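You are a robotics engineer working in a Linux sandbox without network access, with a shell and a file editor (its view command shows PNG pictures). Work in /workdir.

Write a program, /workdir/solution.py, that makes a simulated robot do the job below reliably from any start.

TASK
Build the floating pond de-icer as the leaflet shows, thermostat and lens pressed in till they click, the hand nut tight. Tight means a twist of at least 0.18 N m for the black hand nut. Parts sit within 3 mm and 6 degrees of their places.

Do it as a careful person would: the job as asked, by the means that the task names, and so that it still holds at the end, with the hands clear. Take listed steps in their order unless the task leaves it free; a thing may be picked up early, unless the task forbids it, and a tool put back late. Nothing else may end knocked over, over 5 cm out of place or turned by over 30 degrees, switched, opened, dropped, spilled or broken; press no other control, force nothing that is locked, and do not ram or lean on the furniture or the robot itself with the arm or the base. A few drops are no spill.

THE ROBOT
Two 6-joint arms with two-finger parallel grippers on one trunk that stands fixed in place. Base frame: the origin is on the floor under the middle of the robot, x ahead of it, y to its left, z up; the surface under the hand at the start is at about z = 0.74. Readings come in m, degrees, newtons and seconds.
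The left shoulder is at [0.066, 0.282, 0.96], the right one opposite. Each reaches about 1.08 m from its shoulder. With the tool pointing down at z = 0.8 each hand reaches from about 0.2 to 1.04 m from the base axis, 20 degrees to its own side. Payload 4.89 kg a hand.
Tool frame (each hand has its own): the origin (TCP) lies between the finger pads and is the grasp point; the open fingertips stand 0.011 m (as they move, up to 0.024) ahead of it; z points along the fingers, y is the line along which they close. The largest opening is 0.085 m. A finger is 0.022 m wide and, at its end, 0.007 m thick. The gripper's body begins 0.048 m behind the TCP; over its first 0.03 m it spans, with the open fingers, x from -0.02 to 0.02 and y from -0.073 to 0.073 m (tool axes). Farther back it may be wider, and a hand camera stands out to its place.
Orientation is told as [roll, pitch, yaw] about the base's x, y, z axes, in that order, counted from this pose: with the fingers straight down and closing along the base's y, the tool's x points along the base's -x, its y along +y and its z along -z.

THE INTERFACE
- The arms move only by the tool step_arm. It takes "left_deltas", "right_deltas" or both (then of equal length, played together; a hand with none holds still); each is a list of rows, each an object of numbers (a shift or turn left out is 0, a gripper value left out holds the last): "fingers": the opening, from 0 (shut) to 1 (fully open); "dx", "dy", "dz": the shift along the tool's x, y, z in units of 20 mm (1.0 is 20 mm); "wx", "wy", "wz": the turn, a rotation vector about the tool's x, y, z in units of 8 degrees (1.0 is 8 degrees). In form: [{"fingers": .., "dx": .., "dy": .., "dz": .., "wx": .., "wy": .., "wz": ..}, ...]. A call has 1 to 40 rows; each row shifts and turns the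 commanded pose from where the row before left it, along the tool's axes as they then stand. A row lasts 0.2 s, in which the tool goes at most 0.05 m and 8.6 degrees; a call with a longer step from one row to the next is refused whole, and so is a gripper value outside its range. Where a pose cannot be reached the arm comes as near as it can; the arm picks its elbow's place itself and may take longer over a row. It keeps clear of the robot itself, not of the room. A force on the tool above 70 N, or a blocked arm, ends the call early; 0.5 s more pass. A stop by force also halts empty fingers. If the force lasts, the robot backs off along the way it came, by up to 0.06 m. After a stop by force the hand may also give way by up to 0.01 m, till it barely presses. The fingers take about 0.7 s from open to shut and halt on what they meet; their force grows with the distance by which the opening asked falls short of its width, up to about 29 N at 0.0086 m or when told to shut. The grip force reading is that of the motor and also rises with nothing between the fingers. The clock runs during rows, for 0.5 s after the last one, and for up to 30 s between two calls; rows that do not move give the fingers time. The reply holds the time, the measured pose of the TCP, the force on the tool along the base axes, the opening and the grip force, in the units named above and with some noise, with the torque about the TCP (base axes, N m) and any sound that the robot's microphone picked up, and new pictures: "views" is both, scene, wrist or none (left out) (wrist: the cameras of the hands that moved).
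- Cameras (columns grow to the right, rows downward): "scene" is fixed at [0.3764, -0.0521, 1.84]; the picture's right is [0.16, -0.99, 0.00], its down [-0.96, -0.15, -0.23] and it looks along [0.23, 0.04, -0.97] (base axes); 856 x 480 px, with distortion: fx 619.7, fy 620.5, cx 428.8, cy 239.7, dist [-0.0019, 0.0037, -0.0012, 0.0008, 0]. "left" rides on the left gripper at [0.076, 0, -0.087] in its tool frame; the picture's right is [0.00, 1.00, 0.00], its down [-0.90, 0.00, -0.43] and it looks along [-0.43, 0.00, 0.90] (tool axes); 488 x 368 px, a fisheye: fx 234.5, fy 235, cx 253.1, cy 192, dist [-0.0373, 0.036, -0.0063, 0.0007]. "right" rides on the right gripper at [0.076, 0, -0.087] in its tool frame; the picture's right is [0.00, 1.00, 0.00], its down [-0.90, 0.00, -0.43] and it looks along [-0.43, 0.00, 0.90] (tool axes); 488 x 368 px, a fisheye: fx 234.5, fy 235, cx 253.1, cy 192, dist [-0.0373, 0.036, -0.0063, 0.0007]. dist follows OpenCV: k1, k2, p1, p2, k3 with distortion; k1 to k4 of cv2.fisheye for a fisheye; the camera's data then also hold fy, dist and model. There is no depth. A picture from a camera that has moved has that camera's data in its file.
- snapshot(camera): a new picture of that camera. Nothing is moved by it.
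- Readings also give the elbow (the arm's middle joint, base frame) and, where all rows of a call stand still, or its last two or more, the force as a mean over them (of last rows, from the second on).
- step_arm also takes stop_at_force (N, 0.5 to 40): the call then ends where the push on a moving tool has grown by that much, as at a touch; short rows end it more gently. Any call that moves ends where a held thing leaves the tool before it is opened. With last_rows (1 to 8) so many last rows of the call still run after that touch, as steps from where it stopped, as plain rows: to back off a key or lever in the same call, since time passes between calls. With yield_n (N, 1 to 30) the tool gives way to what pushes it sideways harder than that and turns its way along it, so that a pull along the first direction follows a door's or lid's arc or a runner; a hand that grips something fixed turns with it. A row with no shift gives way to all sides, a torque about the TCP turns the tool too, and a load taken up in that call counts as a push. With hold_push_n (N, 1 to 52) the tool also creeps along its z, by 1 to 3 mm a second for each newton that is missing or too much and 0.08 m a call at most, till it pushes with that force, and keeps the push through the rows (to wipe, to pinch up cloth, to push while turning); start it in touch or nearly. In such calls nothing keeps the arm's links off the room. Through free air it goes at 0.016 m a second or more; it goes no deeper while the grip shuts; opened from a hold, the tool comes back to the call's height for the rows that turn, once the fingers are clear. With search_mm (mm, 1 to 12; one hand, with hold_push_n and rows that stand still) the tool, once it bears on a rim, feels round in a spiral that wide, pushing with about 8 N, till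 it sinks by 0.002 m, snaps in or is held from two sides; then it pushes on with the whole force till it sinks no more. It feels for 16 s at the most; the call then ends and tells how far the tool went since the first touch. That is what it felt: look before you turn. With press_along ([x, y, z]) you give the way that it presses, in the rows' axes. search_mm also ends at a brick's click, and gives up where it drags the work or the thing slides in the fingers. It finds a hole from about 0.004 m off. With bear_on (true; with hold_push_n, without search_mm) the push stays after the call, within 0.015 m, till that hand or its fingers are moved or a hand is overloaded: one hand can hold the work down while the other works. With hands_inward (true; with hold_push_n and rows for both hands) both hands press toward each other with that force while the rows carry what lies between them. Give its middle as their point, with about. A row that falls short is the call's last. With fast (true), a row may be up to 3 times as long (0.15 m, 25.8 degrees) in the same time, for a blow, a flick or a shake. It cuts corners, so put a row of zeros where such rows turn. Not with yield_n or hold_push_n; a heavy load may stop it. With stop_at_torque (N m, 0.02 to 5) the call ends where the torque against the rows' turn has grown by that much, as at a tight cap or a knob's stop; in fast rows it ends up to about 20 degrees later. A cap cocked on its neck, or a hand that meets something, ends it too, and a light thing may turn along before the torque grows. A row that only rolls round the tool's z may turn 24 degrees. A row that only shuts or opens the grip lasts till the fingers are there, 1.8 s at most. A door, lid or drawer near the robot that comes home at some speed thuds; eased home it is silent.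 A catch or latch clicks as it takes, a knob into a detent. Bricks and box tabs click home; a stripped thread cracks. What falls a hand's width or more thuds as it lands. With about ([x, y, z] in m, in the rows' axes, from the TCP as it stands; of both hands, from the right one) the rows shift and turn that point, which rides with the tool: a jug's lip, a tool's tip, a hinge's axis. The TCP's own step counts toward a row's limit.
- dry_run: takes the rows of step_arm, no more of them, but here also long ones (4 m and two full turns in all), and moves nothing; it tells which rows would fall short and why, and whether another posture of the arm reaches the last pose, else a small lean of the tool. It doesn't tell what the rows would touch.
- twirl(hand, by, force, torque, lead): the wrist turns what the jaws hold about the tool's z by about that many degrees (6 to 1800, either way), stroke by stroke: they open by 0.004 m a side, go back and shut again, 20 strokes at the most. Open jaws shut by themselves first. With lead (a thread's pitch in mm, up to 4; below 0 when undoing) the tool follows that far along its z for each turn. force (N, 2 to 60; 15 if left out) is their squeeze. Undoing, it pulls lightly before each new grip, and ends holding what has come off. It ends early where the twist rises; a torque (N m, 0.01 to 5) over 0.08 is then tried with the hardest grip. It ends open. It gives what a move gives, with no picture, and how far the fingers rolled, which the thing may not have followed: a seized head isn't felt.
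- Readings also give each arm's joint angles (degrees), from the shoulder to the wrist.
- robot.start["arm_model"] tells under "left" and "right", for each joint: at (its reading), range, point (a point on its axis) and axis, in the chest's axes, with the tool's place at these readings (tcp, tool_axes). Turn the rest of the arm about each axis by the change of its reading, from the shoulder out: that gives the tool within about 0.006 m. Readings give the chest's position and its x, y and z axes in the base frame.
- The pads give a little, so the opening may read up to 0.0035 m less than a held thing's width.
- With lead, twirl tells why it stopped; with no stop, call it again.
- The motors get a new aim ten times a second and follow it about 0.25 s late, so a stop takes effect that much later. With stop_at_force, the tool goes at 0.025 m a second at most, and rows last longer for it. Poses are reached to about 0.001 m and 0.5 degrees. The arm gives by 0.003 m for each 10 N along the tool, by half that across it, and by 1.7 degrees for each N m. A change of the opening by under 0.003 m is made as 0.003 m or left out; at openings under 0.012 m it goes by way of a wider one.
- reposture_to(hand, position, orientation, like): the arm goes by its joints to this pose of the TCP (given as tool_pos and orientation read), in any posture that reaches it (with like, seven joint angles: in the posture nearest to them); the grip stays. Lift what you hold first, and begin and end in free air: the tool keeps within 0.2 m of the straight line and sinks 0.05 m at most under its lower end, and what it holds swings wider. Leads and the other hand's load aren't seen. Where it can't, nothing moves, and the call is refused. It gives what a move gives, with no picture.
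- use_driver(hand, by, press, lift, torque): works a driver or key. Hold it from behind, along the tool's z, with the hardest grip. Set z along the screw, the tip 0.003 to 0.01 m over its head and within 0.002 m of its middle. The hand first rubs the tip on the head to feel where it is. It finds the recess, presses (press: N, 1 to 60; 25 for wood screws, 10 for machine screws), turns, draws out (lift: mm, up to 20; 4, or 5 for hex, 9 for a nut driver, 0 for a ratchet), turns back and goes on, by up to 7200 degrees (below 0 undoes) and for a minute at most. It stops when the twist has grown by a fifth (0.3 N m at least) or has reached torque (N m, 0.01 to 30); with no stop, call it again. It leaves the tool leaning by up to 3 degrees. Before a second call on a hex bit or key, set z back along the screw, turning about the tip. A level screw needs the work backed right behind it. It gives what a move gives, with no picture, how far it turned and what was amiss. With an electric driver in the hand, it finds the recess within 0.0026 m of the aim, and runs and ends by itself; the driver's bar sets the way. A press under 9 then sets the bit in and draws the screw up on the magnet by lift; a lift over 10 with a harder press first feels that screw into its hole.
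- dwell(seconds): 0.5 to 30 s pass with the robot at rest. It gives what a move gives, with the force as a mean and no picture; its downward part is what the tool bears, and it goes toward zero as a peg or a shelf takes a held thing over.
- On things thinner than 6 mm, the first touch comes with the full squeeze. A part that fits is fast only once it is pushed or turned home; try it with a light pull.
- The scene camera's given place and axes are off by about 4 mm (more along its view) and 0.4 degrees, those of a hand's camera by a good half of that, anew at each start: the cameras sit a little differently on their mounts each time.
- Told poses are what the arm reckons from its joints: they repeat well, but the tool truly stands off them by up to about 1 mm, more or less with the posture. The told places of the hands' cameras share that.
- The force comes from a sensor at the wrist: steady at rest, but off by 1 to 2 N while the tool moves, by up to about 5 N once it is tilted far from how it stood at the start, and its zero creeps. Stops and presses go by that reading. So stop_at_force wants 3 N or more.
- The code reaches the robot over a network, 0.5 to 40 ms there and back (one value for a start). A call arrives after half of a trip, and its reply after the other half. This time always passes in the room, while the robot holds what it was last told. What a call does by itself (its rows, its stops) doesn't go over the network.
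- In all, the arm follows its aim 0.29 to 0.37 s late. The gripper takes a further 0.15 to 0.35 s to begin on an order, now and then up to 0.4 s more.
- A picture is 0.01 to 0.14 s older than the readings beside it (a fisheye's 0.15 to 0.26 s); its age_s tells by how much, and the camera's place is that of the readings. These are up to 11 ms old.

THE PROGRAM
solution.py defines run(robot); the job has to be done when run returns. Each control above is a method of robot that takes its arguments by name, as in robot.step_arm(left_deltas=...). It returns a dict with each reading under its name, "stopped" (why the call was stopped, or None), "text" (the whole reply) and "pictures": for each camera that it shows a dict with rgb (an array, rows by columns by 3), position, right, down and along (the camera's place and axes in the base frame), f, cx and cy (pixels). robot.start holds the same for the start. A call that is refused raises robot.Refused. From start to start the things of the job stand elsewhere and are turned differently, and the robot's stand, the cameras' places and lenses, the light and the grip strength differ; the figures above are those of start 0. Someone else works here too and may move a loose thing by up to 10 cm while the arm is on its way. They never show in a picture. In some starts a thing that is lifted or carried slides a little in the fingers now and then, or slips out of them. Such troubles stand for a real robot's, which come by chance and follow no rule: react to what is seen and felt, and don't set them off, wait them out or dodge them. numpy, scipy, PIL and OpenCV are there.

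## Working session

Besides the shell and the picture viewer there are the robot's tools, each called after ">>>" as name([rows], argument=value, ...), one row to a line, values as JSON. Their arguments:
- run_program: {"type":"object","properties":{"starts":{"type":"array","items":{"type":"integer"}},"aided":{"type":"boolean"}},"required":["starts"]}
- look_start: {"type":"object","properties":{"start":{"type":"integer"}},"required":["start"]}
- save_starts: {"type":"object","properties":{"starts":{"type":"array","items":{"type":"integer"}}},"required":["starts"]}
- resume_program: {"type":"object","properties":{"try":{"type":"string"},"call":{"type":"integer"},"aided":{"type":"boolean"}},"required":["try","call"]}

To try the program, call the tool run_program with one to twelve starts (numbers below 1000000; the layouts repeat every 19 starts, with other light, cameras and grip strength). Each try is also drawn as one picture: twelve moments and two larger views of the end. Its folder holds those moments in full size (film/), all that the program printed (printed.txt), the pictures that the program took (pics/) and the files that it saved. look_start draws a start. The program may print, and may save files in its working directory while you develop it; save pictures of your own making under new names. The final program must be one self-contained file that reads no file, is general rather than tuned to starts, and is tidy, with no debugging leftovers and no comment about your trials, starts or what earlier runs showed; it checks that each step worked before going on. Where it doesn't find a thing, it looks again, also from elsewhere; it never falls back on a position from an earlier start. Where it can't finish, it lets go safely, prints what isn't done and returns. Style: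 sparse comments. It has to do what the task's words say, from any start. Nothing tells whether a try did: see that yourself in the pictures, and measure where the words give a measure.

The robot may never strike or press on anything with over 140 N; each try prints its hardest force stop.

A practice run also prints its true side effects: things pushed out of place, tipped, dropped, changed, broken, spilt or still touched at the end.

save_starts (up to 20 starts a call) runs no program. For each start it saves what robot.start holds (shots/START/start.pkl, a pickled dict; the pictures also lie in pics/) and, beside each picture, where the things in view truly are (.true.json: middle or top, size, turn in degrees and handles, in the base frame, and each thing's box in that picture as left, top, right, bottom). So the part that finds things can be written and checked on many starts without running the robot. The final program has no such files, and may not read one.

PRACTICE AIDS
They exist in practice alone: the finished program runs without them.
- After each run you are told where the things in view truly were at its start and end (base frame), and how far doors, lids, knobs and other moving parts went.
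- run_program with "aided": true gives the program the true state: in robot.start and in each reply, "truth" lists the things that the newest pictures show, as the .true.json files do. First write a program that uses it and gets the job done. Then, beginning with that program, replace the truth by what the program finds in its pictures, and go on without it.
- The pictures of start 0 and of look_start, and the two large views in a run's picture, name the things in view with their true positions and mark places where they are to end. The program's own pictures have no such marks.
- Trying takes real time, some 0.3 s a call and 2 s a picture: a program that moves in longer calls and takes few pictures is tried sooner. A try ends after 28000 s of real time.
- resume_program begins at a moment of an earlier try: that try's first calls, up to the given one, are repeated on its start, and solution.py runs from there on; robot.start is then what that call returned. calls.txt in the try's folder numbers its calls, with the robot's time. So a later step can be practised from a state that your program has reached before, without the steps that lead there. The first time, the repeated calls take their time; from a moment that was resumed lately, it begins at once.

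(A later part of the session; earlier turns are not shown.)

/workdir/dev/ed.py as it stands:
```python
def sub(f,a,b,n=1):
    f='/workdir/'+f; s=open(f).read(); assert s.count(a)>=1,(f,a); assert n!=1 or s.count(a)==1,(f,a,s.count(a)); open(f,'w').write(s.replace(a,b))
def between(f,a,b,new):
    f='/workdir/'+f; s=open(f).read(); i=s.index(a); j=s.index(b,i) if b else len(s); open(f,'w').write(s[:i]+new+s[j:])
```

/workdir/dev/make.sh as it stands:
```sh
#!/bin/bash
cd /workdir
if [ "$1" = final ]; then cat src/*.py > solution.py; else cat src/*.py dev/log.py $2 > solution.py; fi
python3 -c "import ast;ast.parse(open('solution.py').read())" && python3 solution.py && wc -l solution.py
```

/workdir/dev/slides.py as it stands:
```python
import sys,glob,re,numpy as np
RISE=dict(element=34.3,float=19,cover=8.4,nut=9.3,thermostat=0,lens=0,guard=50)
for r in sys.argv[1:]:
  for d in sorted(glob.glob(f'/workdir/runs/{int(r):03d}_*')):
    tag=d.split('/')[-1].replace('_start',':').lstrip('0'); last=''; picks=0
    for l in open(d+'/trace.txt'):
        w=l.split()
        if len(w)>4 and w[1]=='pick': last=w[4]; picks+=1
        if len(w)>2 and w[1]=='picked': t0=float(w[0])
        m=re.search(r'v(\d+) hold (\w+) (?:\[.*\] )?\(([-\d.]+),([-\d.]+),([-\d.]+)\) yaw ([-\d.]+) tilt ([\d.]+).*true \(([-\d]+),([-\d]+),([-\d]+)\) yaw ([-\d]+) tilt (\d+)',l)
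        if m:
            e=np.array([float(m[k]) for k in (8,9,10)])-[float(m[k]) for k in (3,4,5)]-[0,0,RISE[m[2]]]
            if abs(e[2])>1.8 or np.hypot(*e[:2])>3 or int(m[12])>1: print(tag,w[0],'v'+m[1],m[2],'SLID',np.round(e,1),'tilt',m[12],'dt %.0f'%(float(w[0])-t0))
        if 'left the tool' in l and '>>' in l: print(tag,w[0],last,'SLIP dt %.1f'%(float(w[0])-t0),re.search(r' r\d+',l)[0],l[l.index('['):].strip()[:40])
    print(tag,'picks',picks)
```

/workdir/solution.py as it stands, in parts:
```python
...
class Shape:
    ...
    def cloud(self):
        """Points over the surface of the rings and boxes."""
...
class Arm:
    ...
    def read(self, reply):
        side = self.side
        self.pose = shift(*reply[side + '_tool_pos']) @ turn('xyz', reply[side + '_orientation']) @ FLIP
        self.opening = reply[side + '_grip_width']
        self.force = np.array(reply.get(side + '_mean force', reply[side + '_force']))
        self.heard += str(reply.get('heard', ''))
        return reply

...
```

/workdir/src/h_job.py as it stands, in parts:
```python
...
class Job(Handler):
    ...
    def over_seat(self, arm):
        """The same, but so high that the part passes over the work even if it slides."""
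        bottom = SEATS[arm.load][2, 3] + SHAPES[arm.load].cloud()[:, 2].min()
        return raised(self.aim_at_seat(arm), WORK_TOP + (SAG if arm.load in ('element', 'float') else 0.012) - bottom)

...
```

```bash
cd /workdir && python3 - <<'EOF'
exec(open('dev/ed.py').read())
sub('src/h_job.py',"SHAPES[arm.load].cloud()[:, 2].min()","BULKS[arm.load].cloud()[:, 2].min()")
EOF
dev/make.sh; python3 -m pyflakes solution.py 2>&1 | head; cat runs/016_start52/trace.txt | cut -c1-190
```

```text
1723 solution.py
python3.13: No module named pyflakes
    0.0 survey #0 
   11.9    [ 0.336 -0.552] (951.0,99.0,0.0) yaw 0.0 tilt 0.0 {'float': [0.765, 0.339], 'guard': [0.771, 0.105], 'cover': [0.798, -0.084], 'element': [0.639, -0.066], 'nut': [0.735, -0.216], 
   11.9 set_out #8
   11.9 glance #8 guard
   22.6   v4 fit guard (769.5,106.7,0.0) yaw 5.2 tilt 0.0 m 0.65 moved 0.8  | true (772,107,50) yaw 5 tilt 0
   22.6 calibrate #11 left (769.5,106.7,0.0) yaw 5.2 tilt 0.0
   39.0   v5 fit guard (769.8,106.7,0.0) yaw 5.5 tilt 0.0 m 0.64 moved 0.3  | true (772,107,50) yaw 5 tilt 0
   39.0   corr [-1.3   0.67  1.1  -0.02 -0.07 -0.1 ] (770.8,105.2,0.0) yaw 5.7 tilt 0.0
   39.0 relocate #19 left guard
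   39.0 pick #19 left guard 
   43.6   v9 fit guard (770.9,105.1,0.0) yaw 6.4 tilt 0.0 m 0.71 moved 0.2  | true (772,107,50) yaw 5 tilt 0
   47.9   v10 fit guard (770.9,105.0,0.0) yaw 6.3 tilt 0.0 m 0.68 moved 0.1  | true (772,107,50) yaw 5 tilt 0
   52.4   picked (771.1,104.7,108.2) yaw -8.5 tilt 0.2 w 0.0099
   52.4 put #27 left (520.0,100.0,0.0) yaw 0.0 tilt 0.0
   60.9    >> #29 left {'stop_at_force': 3.5} r20 ok [] z 88.2 F [-0.1, 0.4, 1.0] Tz -0.02 w 0.0099
   64.4 settle_in #31
   64.4 glance #31 guard
   67.7   v11 fit guard (520.1,99.6,0.0) yaw -0.4 tilt 0.0 m 0.66 moved 1.0  | true (521,100,50) yaw -1 tilt 0
   67.7 calibrate #33 right (520.1,99.6,0.0) yaw -0.4 tilt 0.0
   91.0   v12 fit guard (519.2,97.8,-0.0) yaw 0.1 tilt 0.0 m 0.73 moved 2.0  | true (521,100,50) yaw -1 tilt 0
   91.0   corr [ 1.24  2.   -1.25 -0.07  0.42 -0.2 ] (520.9,100.4,-0.0) yaw 0.0 tilt 0.0
   91.0 mount #42 element
   91.0 find_work #42 right guard
   94.3   v16 fit guard (520.8,100.4,0.0) yaw -0.9 tilt 0.0 m 0.70 moved 0.1  | true (521,100,50) yaw -1 tilt 0
   94.3 glance #44 element
   99.6   v17 fit element (640.0,-62.9,0.0) yaw -63.1 tilt 0.0 m 0.90 moved 1.0  | true (640,-63,34) yaw -63 tilt 0
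   99.6 pick #46 right element 
  105.0   v18 fit element (640.1,-62.5,0.0) yaw -62.9 tilt 0.0 m 0.81 moved 0.4  | true (640,-63,34) yaw -63 tilt 0
  109.2   v19 fit element (640.0,-62.5,0.0) yaw -62.9 tilt 0.0 m 0.67 moved 0.2  | true (640,-63,34) yaw -63 tilt 0
  114.3   picked (655.2,-91.5,88.0) yaw -62.8 tilt 0.2 w 0.0179
  114.3 bring #54 right
  118.1   v20 hold element [-1.0, -0.3, 0.0, -0.0, -0.0, -0.6] (616.8,-75.2,36.3) yaw -0.3 tilt 0.1  | true (617,-75,70) yaw -1 tilt 0
  118.1 line_up #56 right guard
  121.7   v21 hold element [0.5, 0.1, -0.0, -0.0, -0.0, 0.0] (595.6,98.1,130.9) yaw -0.9 tilt 0.1  | true (596,98,165) yaw -1 tilt 0
  121.7   v21 fit guard (520.7,99.8,0.0) yaw -1.0 tilt 0.0 m 0.78 moved 0.6  | true (521,100,50) yaw -1 tilt 0
  124.4   v22 hold element [-1.3, 0.4, 0.0, 0.0, 0.0, -0.1] (522.4,100.1,131.0) yaw -0.8 tilt 0.1  | true (522,100,163) yaw -1 tilt 3
  124.4   v22 fit guard (521.0,100.7,0.0) yaw -0.8 tilt 0.0 m 0.72 moved 0.9  | true (521,100,50) yaw -1 tilt 0
  129.2   lowered gap 98.9
  129.2   v23 hold element [0.1, -0.1, 0.0, 0.0, 0.0, 0.0] (521.4,100.5,108.9) yaw -0.8 tilt 0.1  | true (521,101,141) yaw -1 tilt 3
  129.2   v23 fit guard (520.9,100.4,0.0) yaw -1.1 tilt 0.0 m 0.72 moved 0.3  | true (521,100,50) yaw -1 tilt 0
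  139.3   lowered gap 15.9
  139.3   v24 hold element [-0.2, -0.1, 0.0, 0.0, 0.0, 0.1] (521.2,100.9,25.9) yaw -0.9 tilt 0.1  | true (521,101,58) yaw -1 tilt 3
  139.3   v24 fit guard (522.3,101.3,0.0) yaw -0.2 tilt 0.0 m 0.61 moved 1.7  | true (522,101,50) yaw -1 tilt 0
  143.6    >> #68 right {'stop_at_force': 4.5} r11 ok [] z 79.9 F [-0.3, -1.1, -1.6] Tz -0.01 w 0.0179
  143.6   lowered gap 2.2
  143.6 release #68 right
  147.7 mount #70 thermostat
  147.7 find_work #70 right element
  149.7   v25 fit element (522.1,101.9,10.0) yaw -0.6 tilt 0.0 m 0.84 moved 0.6  | true (522,102,44) yaw -1 tilt 0
  149.7 glance #72 thermostat
  160.7   v26 plug thermostat (898.0,110.4,8.0) yaw -25.0 tilt 90.0 q 1.33 lead 160.1  | true (899,112,8) yaw -25 tilt 90
  166.7   v27 plug thermostat (897.4,109.5,8.0) yaw -24.5 tilt 90.0 q 1.28 lead 119.3  | true (899,112,8) yaw -25 tilt 90
  166.7 relocate #77 left thermostat
  166.7 pick #77 left thermostat 
  174.6   v28 study thermostat (898.2,110.5,8.0) yaw -25.5 tilt 90.0 doubt -172.6  | true (899,112,8) yaw -25 tilt 90
  178.8   v29 study thermostat (898.4,110.1,8.0) yaw -23.5 tilt 90.0 doubt -150.4  | true (899,112,8) yaw -25 tilt 90
  183.1   picked (898.5,109.5,46.8) yaw -23.5 tilt 0.2 w 0.016
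  183.1 put #85 left (500.0,270.0,8.0) yaw 45.0 tilt 90.0
  185.5    >> #86 left {} r10 the held thing left the tool; the commanded pose is now the measured one [] z 65.3 F [0.3, 0.1, -0.2] Tz -0.01 w 0.0
  185.5 !! Trying again: the thermostat has slipped out of the fingers.
  185.5 recover #86
  188.5 mount #87 thermostat
  188.5 find_work #87 right element
  198.6   v30 fit element (522.3,101.8,10.0) yaw -0.6 tilt 0.0 m 0.82 moved 0.2  | true (522,102,44) yaw -1 tilt 0
  198.6 glance #90 thermostat
  210.7   v31 plug thermostat (869.1,108.8,8.0) yaw 11.0 tilt 90.0 q 1.25 lead 139.1  | true (870,111,8) yaw -84 tilt 90
  216.6   v32 plug thermostat (868.9,108.1,8.0) yaw 7.0 tilt 90.0 q 1.22 lead 108.2  | true (870,111,8) yaw -84 tilt 90
  216.6 relocate #95 left thermostat
  216.6 pick #95 left thermostat 
  223.4   v33 study thermostat (869.5,109.2,8.0) yaw 6.5 tilt 90.0 doubt -161.8  | true (870,111,8) yaw -84 tilt 90
  227.6   v34 study thermostat (869.7,109.0,8.0) yaw 6.5 tilt 90.0 doubt -150.4  | true (870,111,8) yaw -84 tilt 90
  232.0   picked (869.9,108.9,47.8) yaw 6.4 tilt 0.0 w 0.0156
  232.0 put #103 left (500.0,270.0,8.0) yaw 45.0 tilt 90.0
  241.3    >> #105 left {'stop_at_force': 3.5} r20 ok [] z 27.6 F [-0.2, 0.7, 0.4] Tz 0.01 w 0.0156
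  244.8 glance #107 thermostat
  249.2   v35 plug thermostat (499.6,270.1,8.0) yaw 48.0 tilt 90.0 q 1.31 lead 137.4  | true (499,270,8) yaw -45 tilt 90
  252.4   v36 plug thermostat (498.8,269.5,8.0) yaw 45.8 tilt 90.0 q 1.31 lead 129.3  | true (499,270,8) yaw -45 tilt 90
  252.4 relocate #111 left thermostat
  252.4 pick #111 left thermostat 
  259.0   v37 study thermostat (498.6,270.8,8.0) yaw 43.8 tilt 90.0 doubt -190.1  | true (499,270,8) yaw -45 tilt 90
  263.2   v38 study thermostat (498.8,270.6,8.0) yaw 45.2 tilt 90.0 doubt -117.3  | true (499,270,8) yaw -45 tilt 90
  267.6   picked (510.2,282.1,44.8) yaw 45.4 tilt 54.9 w 0.0156
  267.6 put #119 left (498.8,269.5,12.5) yaw 45.8 tilt 0.0
  276.7    >> #121 left {'stop_at_force': 3.5} r20 ok [] z 30.8 F [2.3, 0.2, 1.5] Tz 0.14 w 0.0156
  280.1 glance #123 thermostat
  285.0   v39 plug thermostat (498.9,270.8,12.5) yaw 0.0 tilt 0.0 q 0.96 lead 256.2  | true (499,271,12) yaw -18 tilt 0
  288.1   v40 plug thermostat (498.4,270.0,12.5) yaw 0.0 tilt 0.0 q 0.99 lead 326.6  | true (499,271,12) yaw -18 tilt 0
  288.1 pick #127 left thermostat 
  292.2   v41 study thermostat (499.9,270.2,12.5) yaw 0.0 tilt 0.0 doubt -240.3  | true (499,271,12) yaw -18 tilt 0
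  296.3   v42 study thermostat (499.9,270.5,12.5) yaw 0.0 tilt 0.0 doubt -232.2  | true (499,271,12) yaw -18 tilt 0
  300.7   picked (499.5,270.5,58.0) yaw 0.2 tilt 0.1 w 0.016
  300.7 bring #135 left
  302.4   v43 hold thermostat [-0.2, 0.2, -0.0, -0.0, 0.0, -0.0] (501.7,253.2,47.4) yaw -1.1 tilt 0.1  | true (501,254,47) yaw -19 tilt 0
  302.4 line_up #137 left element
  306.9   v44 hold thermostat [0.3, 0.2, 0.0, 0.0, -0.0, 0.0] (490.6,103.1,130.6) yaw -1.1 tilt 0.2  | true (490,103,130) yaw -19 tilt 0
  306.9   v44 fit element (521.8,101.3,10.0) yaw -1.0 tilt 0.0 m 0.72 moved 0.6  | true (522,102,44) yaw -1 tilt 0
  308.3   v45 hold thermostat [0.1, -0.1, 0.0, 0.0, -0.0, 0.0] (490.6,103.0,130.7) yaw -1.1 tilt 0.2  | true (490,103,131) yaw -19 tilt 0
  308.3   v45 fit element (521.8,101.4,10.0) yaw -0.6 tilt 0.0 m 0.70 moved 0.1  | true (522,102,44) yaw -1 tilt 0
  319.6   v46 hold thermostat [-0.0, 0.1, 0.0, 0.0, -0.0, 0.0] (490.9,102.0,51.7) yaw -1.1 tilt 0.2  | true (490,102,52) yaw -19 tilt 0
  319.6   v46 fit element (522.1,101.2,10.0) yaw -0.4 tilt 0.0 m 0.77 moved 0.4  | true (522,102,44) yaw -1 tilt 0
  322.5   lowered gap 15.9
  322.5   v47 hold thermostat [-0.1, -0.8, 0.0, 0.0, -0.0, 0.0] (490.9,100.3,44.8) yaw -0.6 tilt 0.4  | true (490,101,45) yaw -18 tilt 1
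  322.5   v47 fit element (521.8,100.9,10.0) yaw -0.1 tilt 0.0 m 0.75 moved 0.4  | true (522,102,44) yaw -1 tilt 0
  328.0    >> #150 left {'stop_at_force': 4.5} r18 ok [] z 55.6 F [0.2, 0.6, 1.2] Tz 0.01 w 0.016
  328.0   lowered gap 1.0
  328.0 release #150 left
  332.3 click #152 thermostat
  332.3 find_work #152 left element
  335.6   v48 fit element (520.4,101.0,10.0) yaw -0.5 tilt 0.0 m 0.76 moved 0.6  | true (521,102,44) yaw -1 tilt 0
  345.3    >> #157 left {'stop_at_force': 5} r18 ok [] z 66.0 F [-0.1, 0.6, 0.8] Tz 0.0 w 0.0
  348.0    >> #158 left {'stop_at_force': 18} r11 ok ['heard: snap'] z 64.7 F [0.8, 0.3, 2.1] Tz 0.0 w 0.0
  351.0 mount #159 float
  351.0 find_work #159 left element
  354.6   v49 fit element (520.8,100.9,10.0) yaw -0.3 tilt 0.0 m 0.72 moved 0.3  | true (522,102,44) yaw 0 tilt 0
  354.6 glance #161 float
  359.9   v50 fit float (762.7,332.8,-0.0) yaw -0.0 tilt 0.0 m 0.92 moved 6.2  | true (763,334,19) yaw -50 tilt 0
  359.9 pick #163 left float 
  363.3   v51 fit float (763.6,332.3,-0.0) yaw -0.0 tilt 0.0 m 0.79 moved 1.0  | true (763,334,19) yaw -50 tilt 0
  367.4   v52 fit float (764.2,331.7,-0.0) yaw -0.0 tilt 0.0 m 0.56 moved 0.9  | true (763,334,19) yaw -50 tilt 0
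  372.5   picked (747.0,394.9,53.0) yaw 14.9 tilt 0.1 w 0.0452
  372.5 bring #171 left
  375.3   v53 hold float [1.2, 0.0, -0.0, 0.0, -0.0, 0.0] (683.7,256.1,34.6) yaw -15.0 tilt 0.3  | true (684,258,54) yaw -65 tilt 0
  375.3 line_up #173 left element
  375.3 !! Traceback (most recent call last):
  File "solution.py", line 1720, in run
    try: _run(Spy(robot))
         ~~~~^^^^^^^^^^^^
  File "solution.py", line 1626, in run
    job.build()
    ~~~~~~~~~^^
  File "solution.py", line 1312, in build
    self.attempt(self.install, name)
    ~~~~~~~~~~~~^^^^^^^^^^^^^^^^^^^^
  File "solution.py", line 1320, in attempt
    return step(*arguments)
  File "solution.py", line 1345, in install
    self.mount(name)
    ~~~~~~~~~~^^^^^^
  File "solution.py", line 1690, in new
    r=old(self,*a,**k)
  File "solution.py", line 1476, in mount
    self.line_up(arm, part)
    ~~~~~~~~~~~~^^^^^^^^^^^
  File "solution.py", line 1690, in new
    r=old(self,*a,**k)
  File "solution.py", line 1449, in line_up
    self.travel(arm, arm.within(self.over_seat(arm) @ aside))
                                ~~~~~~~~~~~~~~^^^^^
  File "solution.py", line 1427, in over_seat
    bottom = SEATS[arm.load][2, 3] + SHAPES[arm.load].cloud()[:, 2].min()
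                                     ~~~~~~~~~~~~~~~~~~~~~~~~^^^^^^
IndexError: too many indices for array: array is 1-dimensional, but 2 were indexed
```

>>> run_program(starts=[56,52,53,58], aided=true)

```text
start 56: the program ran to its end; ended at 792 s after 364 calls; force stops 0; side effects: none; picture: runs/017_start56/film.png
truly, at the start (base frame, m): slotted heater guard middle [0.714, -0.105, 0.79], turned -91.0 degrees; heating element middle [0.487, -0.195, 0.774], turned 78.0 degrees; ring float middle [0.622, 0.117, 0.759], turned -64.0 degrees; teal cover middle [0.752, -0.295, 0.748], turned -113.0 degrees; red thermostat middle [0.598, -0.453, 0.748], turned 34.0 degrees; black hand nut middle [0.535, -0.453, 0.749], turned 146.0 degrees; amber lens middle [0.77, 0.195, 0.748], turned -169.0 degrees; leaflet middle [0.94, 0.022, 0.873], turned -88.0 degrees
truly, at the end (base frame, m): slotted heater guard middle [0.42, 0.001, 0.79], turned -100.0 degrees; heating element middle [0.42, 0.001, 0.784], turned -102.0 degrees; ring float middle [0.421, 0.001, 0.79], turned -59.0 degrees; teal cover middle [0.419, 0.001, 0.817], turned -102.0 degrees; black hand nut middle [0.42, 0.001, 0.835], turned 132.0 degrees; amber lens middle [0.385, 0.008, 0.825], turned -170.0 degrees
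404 Trying again: the nut has slid in the fingers.
END 792 s, cpu 27 calls 364 views 91

start 52: the program ran to its end; ended at 951 s after 438 calls; force stops 0; side effects: none; picture: runs/017_start52/film.png
truly, at the start (base frame, m): slotted heater guard middle [0.772, 0.107, 0.79], turned -85.0 degrees; heating element middle [0.64, -0.063, 0.774], turned -153.0 degrees; ring float middle [0.763, 0.334, 0.759], turned -140.0 degrees; teal cover middle [0.802, -0.084, 0.748], turned -85.0 degrees; red thermostat middle [0.899, 0.112, 0.748], turned -25.0 degrees; black hand nut middle [0.735, -0.214, 0.749], turned -15.0 degrees; amber lens middle [0.853, 0.548, 0.748], turned -151.0 degrees
truly, at the end (base frame, m): slotted heater guard middle [0.525, 0.104, 0.79], turned -96.0 degrees; heating element middle [0.525, 0.104, 0.784], turned -95.0 degrees; ring float middle [0.526, 0.104, 0.79], turned -160.0 degrees; teal cover middle [0.525, 0.104, 0.817], turned -95.0 degrees; black hand nut middle [0.525, 0.104, 0.835], turned -43.0 degrees; amber lens middle [0.491, 0.107, 0.825], turned -155.0 degrees
104 Trying again: the element has moved.
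140 Trying again: the element has slipped out of the fingers.
200 Trying again: the element has slid in the fingers.
318 Trying again: the thermostat has slipped out of the fingers.
512 Trying again: the cover has slipped out of the fingers.
END 951 s, cpu 35 calls 438 views 115

start 53: the program ran to its end; ended at 221 s after 98 calls; force stops 0; side effects: none; picture: runs/017_start53/film.png
truly, at the start (base frame, m): slotted heater guard middle [0.677, -0.061, 0.79], turned -82.0 degrees; heating element middle [0.506, -0.138, 0.774], turned -69.0 degrees; ring float middle [0.685, 0.156, 0.759], turned 175.0 degrees; teal cover middle [0.668, -0.31, 0.748], turned -128.0 degrees; red thermostat middle [0.792, 0.011, 0.748], turned 139.0 degrees; black hand nut middle [0.839, -0.327, 0.749], turned 172.0 degrees; amber lens middle [0.869, 0.2, 0.748], turned 14.0 degrees; leaflet middle [0.949, -0.05, 0.873], turned -90.0 degrees
truly, at the end (base frame, m): slotted heater guard middle [0.482, 0.061, 0.79], turned -90.0 degrees; heating element middle [0.482, 0.061, 0.784], turned -91.0 degrees; ring float middle [0.685, 0.156, 0.759], turned 175.0 degrees; teal cover middle [0.668, -0.31, 0.748], turned -128.0 degrees; red thermostat middle [0.568, 0.097, 0.748], turned -25.0 degrees; black hand nut middle [0.839, -0.327, 0.749], turned 172.0 degrees; amber lens middle [0.869, 0.2, 0.748], turned 14.0 degrees
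194 Trying again: the thermostat has slipped out of the fingers.
216 Not done: thermostat, float, cover, nut, lens (the thermostat is out of reach).
END 221 s, cpu 14 calls 98 views 32

start 58: the program ran to its end; ended at 845 s after 410 calls; force stops 0; side effects: none; picture: runs/017_start58/film.png
truly, at the start (base frame, m): slotted heater guard middle [0.832, -0.05, 0.79], turned 164.0 degrees; heating element middle [0.591, -0.123, 0.774], turned 2.0 degrees; ring float middle [0.78, 0.178, 0.759], turned -76.0 degrees; teal cover middle [0.749, -0.274, 0.748], turned -147.0 degrees; red thermostat middle [0.835, -0.41, 0.748], turned -44.0 degrees; black hand nut middle [0.783, -0.403, 0.749], turned 112.0 degrees; amber lens middle [0.842, 0.323, 0.748], turned -80.0 degrees
truly, at the end (base frame, m): slotted heater guard middle [0.607, 0.134, 0.79], turned -96.0 degrees; heating element middle [0.607, 0.134, 0.784], turned -96.0 degrees; ring float middle [0.606, 0.133, 0.79], turned -97.0 degrees; teal cover middle [0.606, 0.133, 0.817], turned -97.0 degrees; black hand nut middle [0.607, 0.134, 0.835], turned 90.0 degrees; amber lens middle [0.572, 0.138, 0.825], turned 91.0 degrees
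334 Trying again: the float has slid in the fingers.
END 845 s, cpu 29 calls 410 views 102
```

```bash
cd /workdir && tail -32 runs/017_start53/trace.txt | cut -c1-190; grep -n -B12 -A6 '!!' runs/017_start56/trace.txt | cut -c1-190;  grep -n -B12 -A12 '!!' runs/017_start58/trace.txt | cut -c1-190; python3 dev/slides.py 17
```

```text
  129.4   lowered gap 98.0
  129.4   v23 hold element [-0.2, -0.1, -0.0, -0.0, 0.0, -0.0] (481.6,60.7,108.0) yaw -0.2 tilt 0.2  | true (483,60,142) yaw 0 tilt 0
  129.4   v23 fit guard (480.5,60.8,0.0) yaw -0.2 tilt 0.0 m 0.66 moved 0.1  | true (481,60,50) yaw 0 tilt 0
  139.6   lowered gap 14.4
  139.6   v24 hold element [-0.1, 0.5, -0.0, -0.0, 0.0, 0.1] (481.3,61.4,24.4) yaw -0.2 tilt 0.2  | true (482,61,58) yaw 0 tilt 0
  139.6   v24 fit guard (480.8,61.5,0.0) yaw -0.7 tilt 0.0 m 0.56 moved 0.8  | true (482,61,50) yaw 0 tilt 0
  143.7    >> #69 right {'stop_at_force': 4.5} r10 ok [] z 78.0 F [0.1, -0.3, -1.8] Tz 0.02 w 0.0179
  143.7   lowered gap 0.4
  143.7 release #69 right
  148.0 mount #71 thermostat
  148.0 find_work #71 right element
  150.2   v25 fit element (481.2,61.5,10.0) yaw -1.0 tilt 0.0 m 0.86 moved 0.4  | true (482,61,44) yaw -1 tilt 0
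  150.2 glance #73 thermostat
  161.1   v26 plug thermostat (792.8,11.3,8.0) yaw 139.3 tilt 90.0 q 1.33 lead 135.9  | true (792,11,8) yaw 139 tilt 90
  167.2   v27 plug thermostat (792.2,11.8,8.0) yaw 138.5 tilt 90.0 q 1.32 lead 128.2  | true (792,11,8) yaw 139 tilt 90
  167.2 relocate #78 left thermostat
  167.2 pick #78 left thermostat 
  179.0   v28 study thermostat (792.0,11.8,8.0) yaw 138.5 tilt 90.0 doubt -144.9  | true (792,11,8) yaw 139 tilt 90
  183.2   v29 study thermostat (792.0,11.8,8.0) yaw 138.0 tilt 90.0 doubt -158.8  | true (792,11,8) yaw 139 tilt 90
  187.6   picked (792.1,11.4,47.2) yaw 138.3 tilt 0.1 w 0.016
  187.6 put #87 left (500.0,250.0,8.0) yaw 0.0 tilt 90.0
  193.7    >> #89 left {} r7 the held thing left the tool; the commanded pose is now the measured one [] z 63.5 F [-0.1, 0.4, 0.4] Tz -0.01 w 0.0
  193.7 !! Trying again: the thermostat has slipped out of the fingers.
  193.7 recover #89
  196.8 mount #90 thermostat
  196.8 find_work #90 right element
  205.2   v30 fit element (481.0,61.3,10.0) yaw -0.9 tilt 0.0 m 0.86 moved 0.3  | true (482,61,44) yaw -1 tilt 0
  205.2 glance #93 thermostat
  215.5   v31 plug thermostat (569.1,97.5,8.0) yaw 64.5 tilt 90.0 q 1.34 lead 129.3  | true (568,97,8) yaw -25 tilt 90
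  215.5 relocate #96 left thermostat
  215.5 !! Not done: thermostat, float, cover, nut, lens (the thermostat is out of reach).
  215.5 recover #96
128-  375.6   lowered gap 0.6
129-  375.6 release #178 right
130-  379.5 mount #180 nut
131-  379.5 find_work #180 right cover
132-  381.8   v57 fit cover (419.7,0.8,68.7) yaw -2.3 tilt 0.0 m 0.90 moved 0.9  | true (421,1,77) yaw -3 tilt 0
133-  381.8 glance #182 nut
134-  388.2   v58 fit nut (533.9,-453.4,-0.0) yaw -11.3 tilt 0.0 m 0.79 moved 0.4  | true (535,-453,9) yaw -124 tilt 0
135-  388.2 pick #184 right nut 
136-  391.0   v59 fit nut (534.2,-453.7,-0.0) yaw -10.6 tilt 0.0 m 0.63 moved 0.4  | true (535,-453,9) yaw -124 tilt 0
137-  395.1   v60 fit nut (533.6,-453.6,-0.0) yaw -11.6 tilt 0.0 m 0.52 moved 0.5  | true (535,-453,9) yaw -124 tilt 0
138-  400.2   picked (534.0,-453.9,49.3) yaw -11.7 tilt 0.1 w 0.0312
139-  400.2 bring #192 right
140:  404.3 !! Trying again: the nut has slid in the fingers.
141-  404.3 recover #194
142-  404.3 put #194 right (500.0,-250.0,0.0) yaw -2.5 tilt 0.1
143-  411.0    >> #196 right {'stop_at_force': 3.5} r16 ok [] z 36.4 F [0.7, 0.7, 0.4] Tz 0.02 w 0.0312
144-  417.1 mount #199 nut
145-  417.1 find_work #199 right cover
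146-  421.3   v62 fit cover (419.9,0.6,68.7) yaw -2.4 tilt 0.0 m 0.83 moved 0.3  | true (421,1,77) yaw -3 tilt 0
93-  299.5    >> #139 right {'stop_at_force': 5} r18 ok [] z 66.6 F [-0.2, -1.1, 2.9] Tz 0.03 w 0.0
94-  302.7    >> #140 right {'stop_at_force': 18} r13 ok ['heard: snap'] z 65.1 F [-0.5, 1.8, 3.5] Tz 0.04 w 0.0
95-  305.7 mount #141 float
96-  305.7 find_work #141 right element
97-  308.9   v44 fit element (609.3,134.0,10.0) yaw -0.5 tilt 0.0 m 0.70 moved 0.6  | true (609,133,44) yaw 0 tilt 0
98-  308.9 glance #143 float
99-  319.4   v45 fit float (779.2,177.7,-0.0) yaw -0.0 tilt 0.0 m 0.88 moved 6.5  | true (780,178,19) yaw 14 tilt 0
100-  319.4 pick #146 left float 
101-  322.9   v46 fit float (779.9,177.3,-0.0) yaw -0.0 tilt 0.0 m 0.81 moved 0.8  | true (780,178,19) yaw 14 tilt 0
102-  327.0   v47 fit float (780.3,177.3,-0.0) yaw -0.0 tilt 0.0 m 0.72 moved 0.4  | true (780,178,19) yaw 14 tilt 0
103-  331.8   picked (779.6,242.2,52.9) yaw 0.1 tilt 0.1 w 0.0454
104-  331.8 bring #154 left
105:  334.0 !! Trying again: the float has slid in the fingers.
106-  334.0 recover #156
107-  334.0 put #156 left (520.0,350.0,0.0) yaw -0.4 tilt 0.1
108-  344.8    >> #159 left {'stop_at_force': 3.5} r18 ok [] z 38.4 F [0.3, -0.1, -0.8] Tz 0.03 w 0.0454
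109-  351.0 mount #162 float
110-  351.0 find_work #162 left element
111-  355.8   v49 fit element (608.0,133.1,10.0) yaw -0.0 tilt 0.0 m 0.77 moved 1.2  | true (609,133,44) yaw 0 tilt 0
112-  355.8 glance #164 float
113-  360.7   v50 fit float (517.9,349.6,-0.0) yaw -0.0 tilt 0.0 m 0.90 moved 6.1  | true (518,350,19) yaw 13 tilt 0
114-  360.7 pick #166 left float 
115-  364.1   v51 fit float (518.5,349.4,-0.0) yaw -0.0 tilt 0.0 m 0.84 moved 0.6  | true (518,350,19) yaw 13 tilt 0
116-  368.2   v52 fit float (518.9,348.8,-0.0) yaw -0.0 tilt 0.0 m 0.71 moved 0.7  | true (518,350,19) yaw 13 tilt 0
117-  373.1   picked (501.8,412.4,54.1) yaw 15.0 tilt 0.0 w 0.0454
17:52 140.0 element SLIP dt 6.5  r9 [] z 177.3 F [0.8, 0.0, 1.1] Tz -0.02 w 
17:52 182.5 v31 element SLID [-0.3  0.1 -3.1] tilt 5 dt 8
17:52 185.2 v32 element SLID [-0.9 -0.4 -2.9] tilt 5 dt 10
17:52 189.8 v33 element SLID [-1.1 -0.9 -2.5] tilt 5 dt 15
17:52 318.1 thermostat SLIP dt 7.4  r19 [] z 61.8 F [0.3, -0.2, -0.3] Tz 0.0 w 0
17:52 512.3 cover SLIP dt 53.3  r5 [] z 50.2 F [0.0, -0.1, -0.4] Tz -0.01 w
17:52 picks 15
17:53 193.7 thermostat SLIP dt 6.1  r7 [] z 63.5 F [-0.1, 0.4, 0.4] Tz -0.01 w 
17:53 picks 3
17:56 picks 11
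17:58 260.9 v39 thermostat SLID [-3.2 -1.4  0.1] tilt 0 dt 4
17:58 265.2 v40 thermostat SLID [-2.9 -1.8  0. ] tilt 0 dt 8
17:58 276.5 v42 thermostat SLID [-3.3 -1.1  0.3] tilt 0 dt 19
17:58 381.4 v54 float SLID [-0.7 -0.6 -2.4] tilt 0 dt 8
17:58 384.6 v55 float SLID [ 0.   0.1 -2.4] tilt 0 dt 12
17:58 759.2 v89 lens SLID [ 1.5  0.  -2.8] tilt 0 dt 13
17:58 764.0 v90 lens SLID [ 1.4  0.  -2.5] tilt 0 dt 18
17:58 768.6 v91 lens SLID [ 1.4  0.3 -2.3] tilt 0 dt 23
17:58 773.0 v92 lens SLID [ 1.3  0.2 -2.1] tilt 0 dt 27
17:58 777.7 v93 lens SLID [ 1.2 -0.6 -2.3] tilt 0 dt 32
17:58 782.4 v94 lens SLID [ 1.4  0.4 -2.5] tilt 0 dt 36
17:58 786.7 v95 lens SLID [ 0.7  0.5 -2. ] tilt 0 dt 41
17:58 791.2 v96 lens SLID [ 0.9  0.2 -2.3] tilt 0 dt 45
17:58 795.8 v97 lens SLID [ 0.9  0.8 -2.4] tilt 0 dt 50
17:58 800.4 v98 lens SLID [ 1.1  0.  -2.3] tilt 0 dt 54
17:58 805.0 v99 lens SLID [ 1.   0.2 -2.3] tilt 0 dt 59
17:58 809.7 v100 lens SLID [ 1.   0.5 -2. ] tilt 0 dt 64
17:58 picks 11
```

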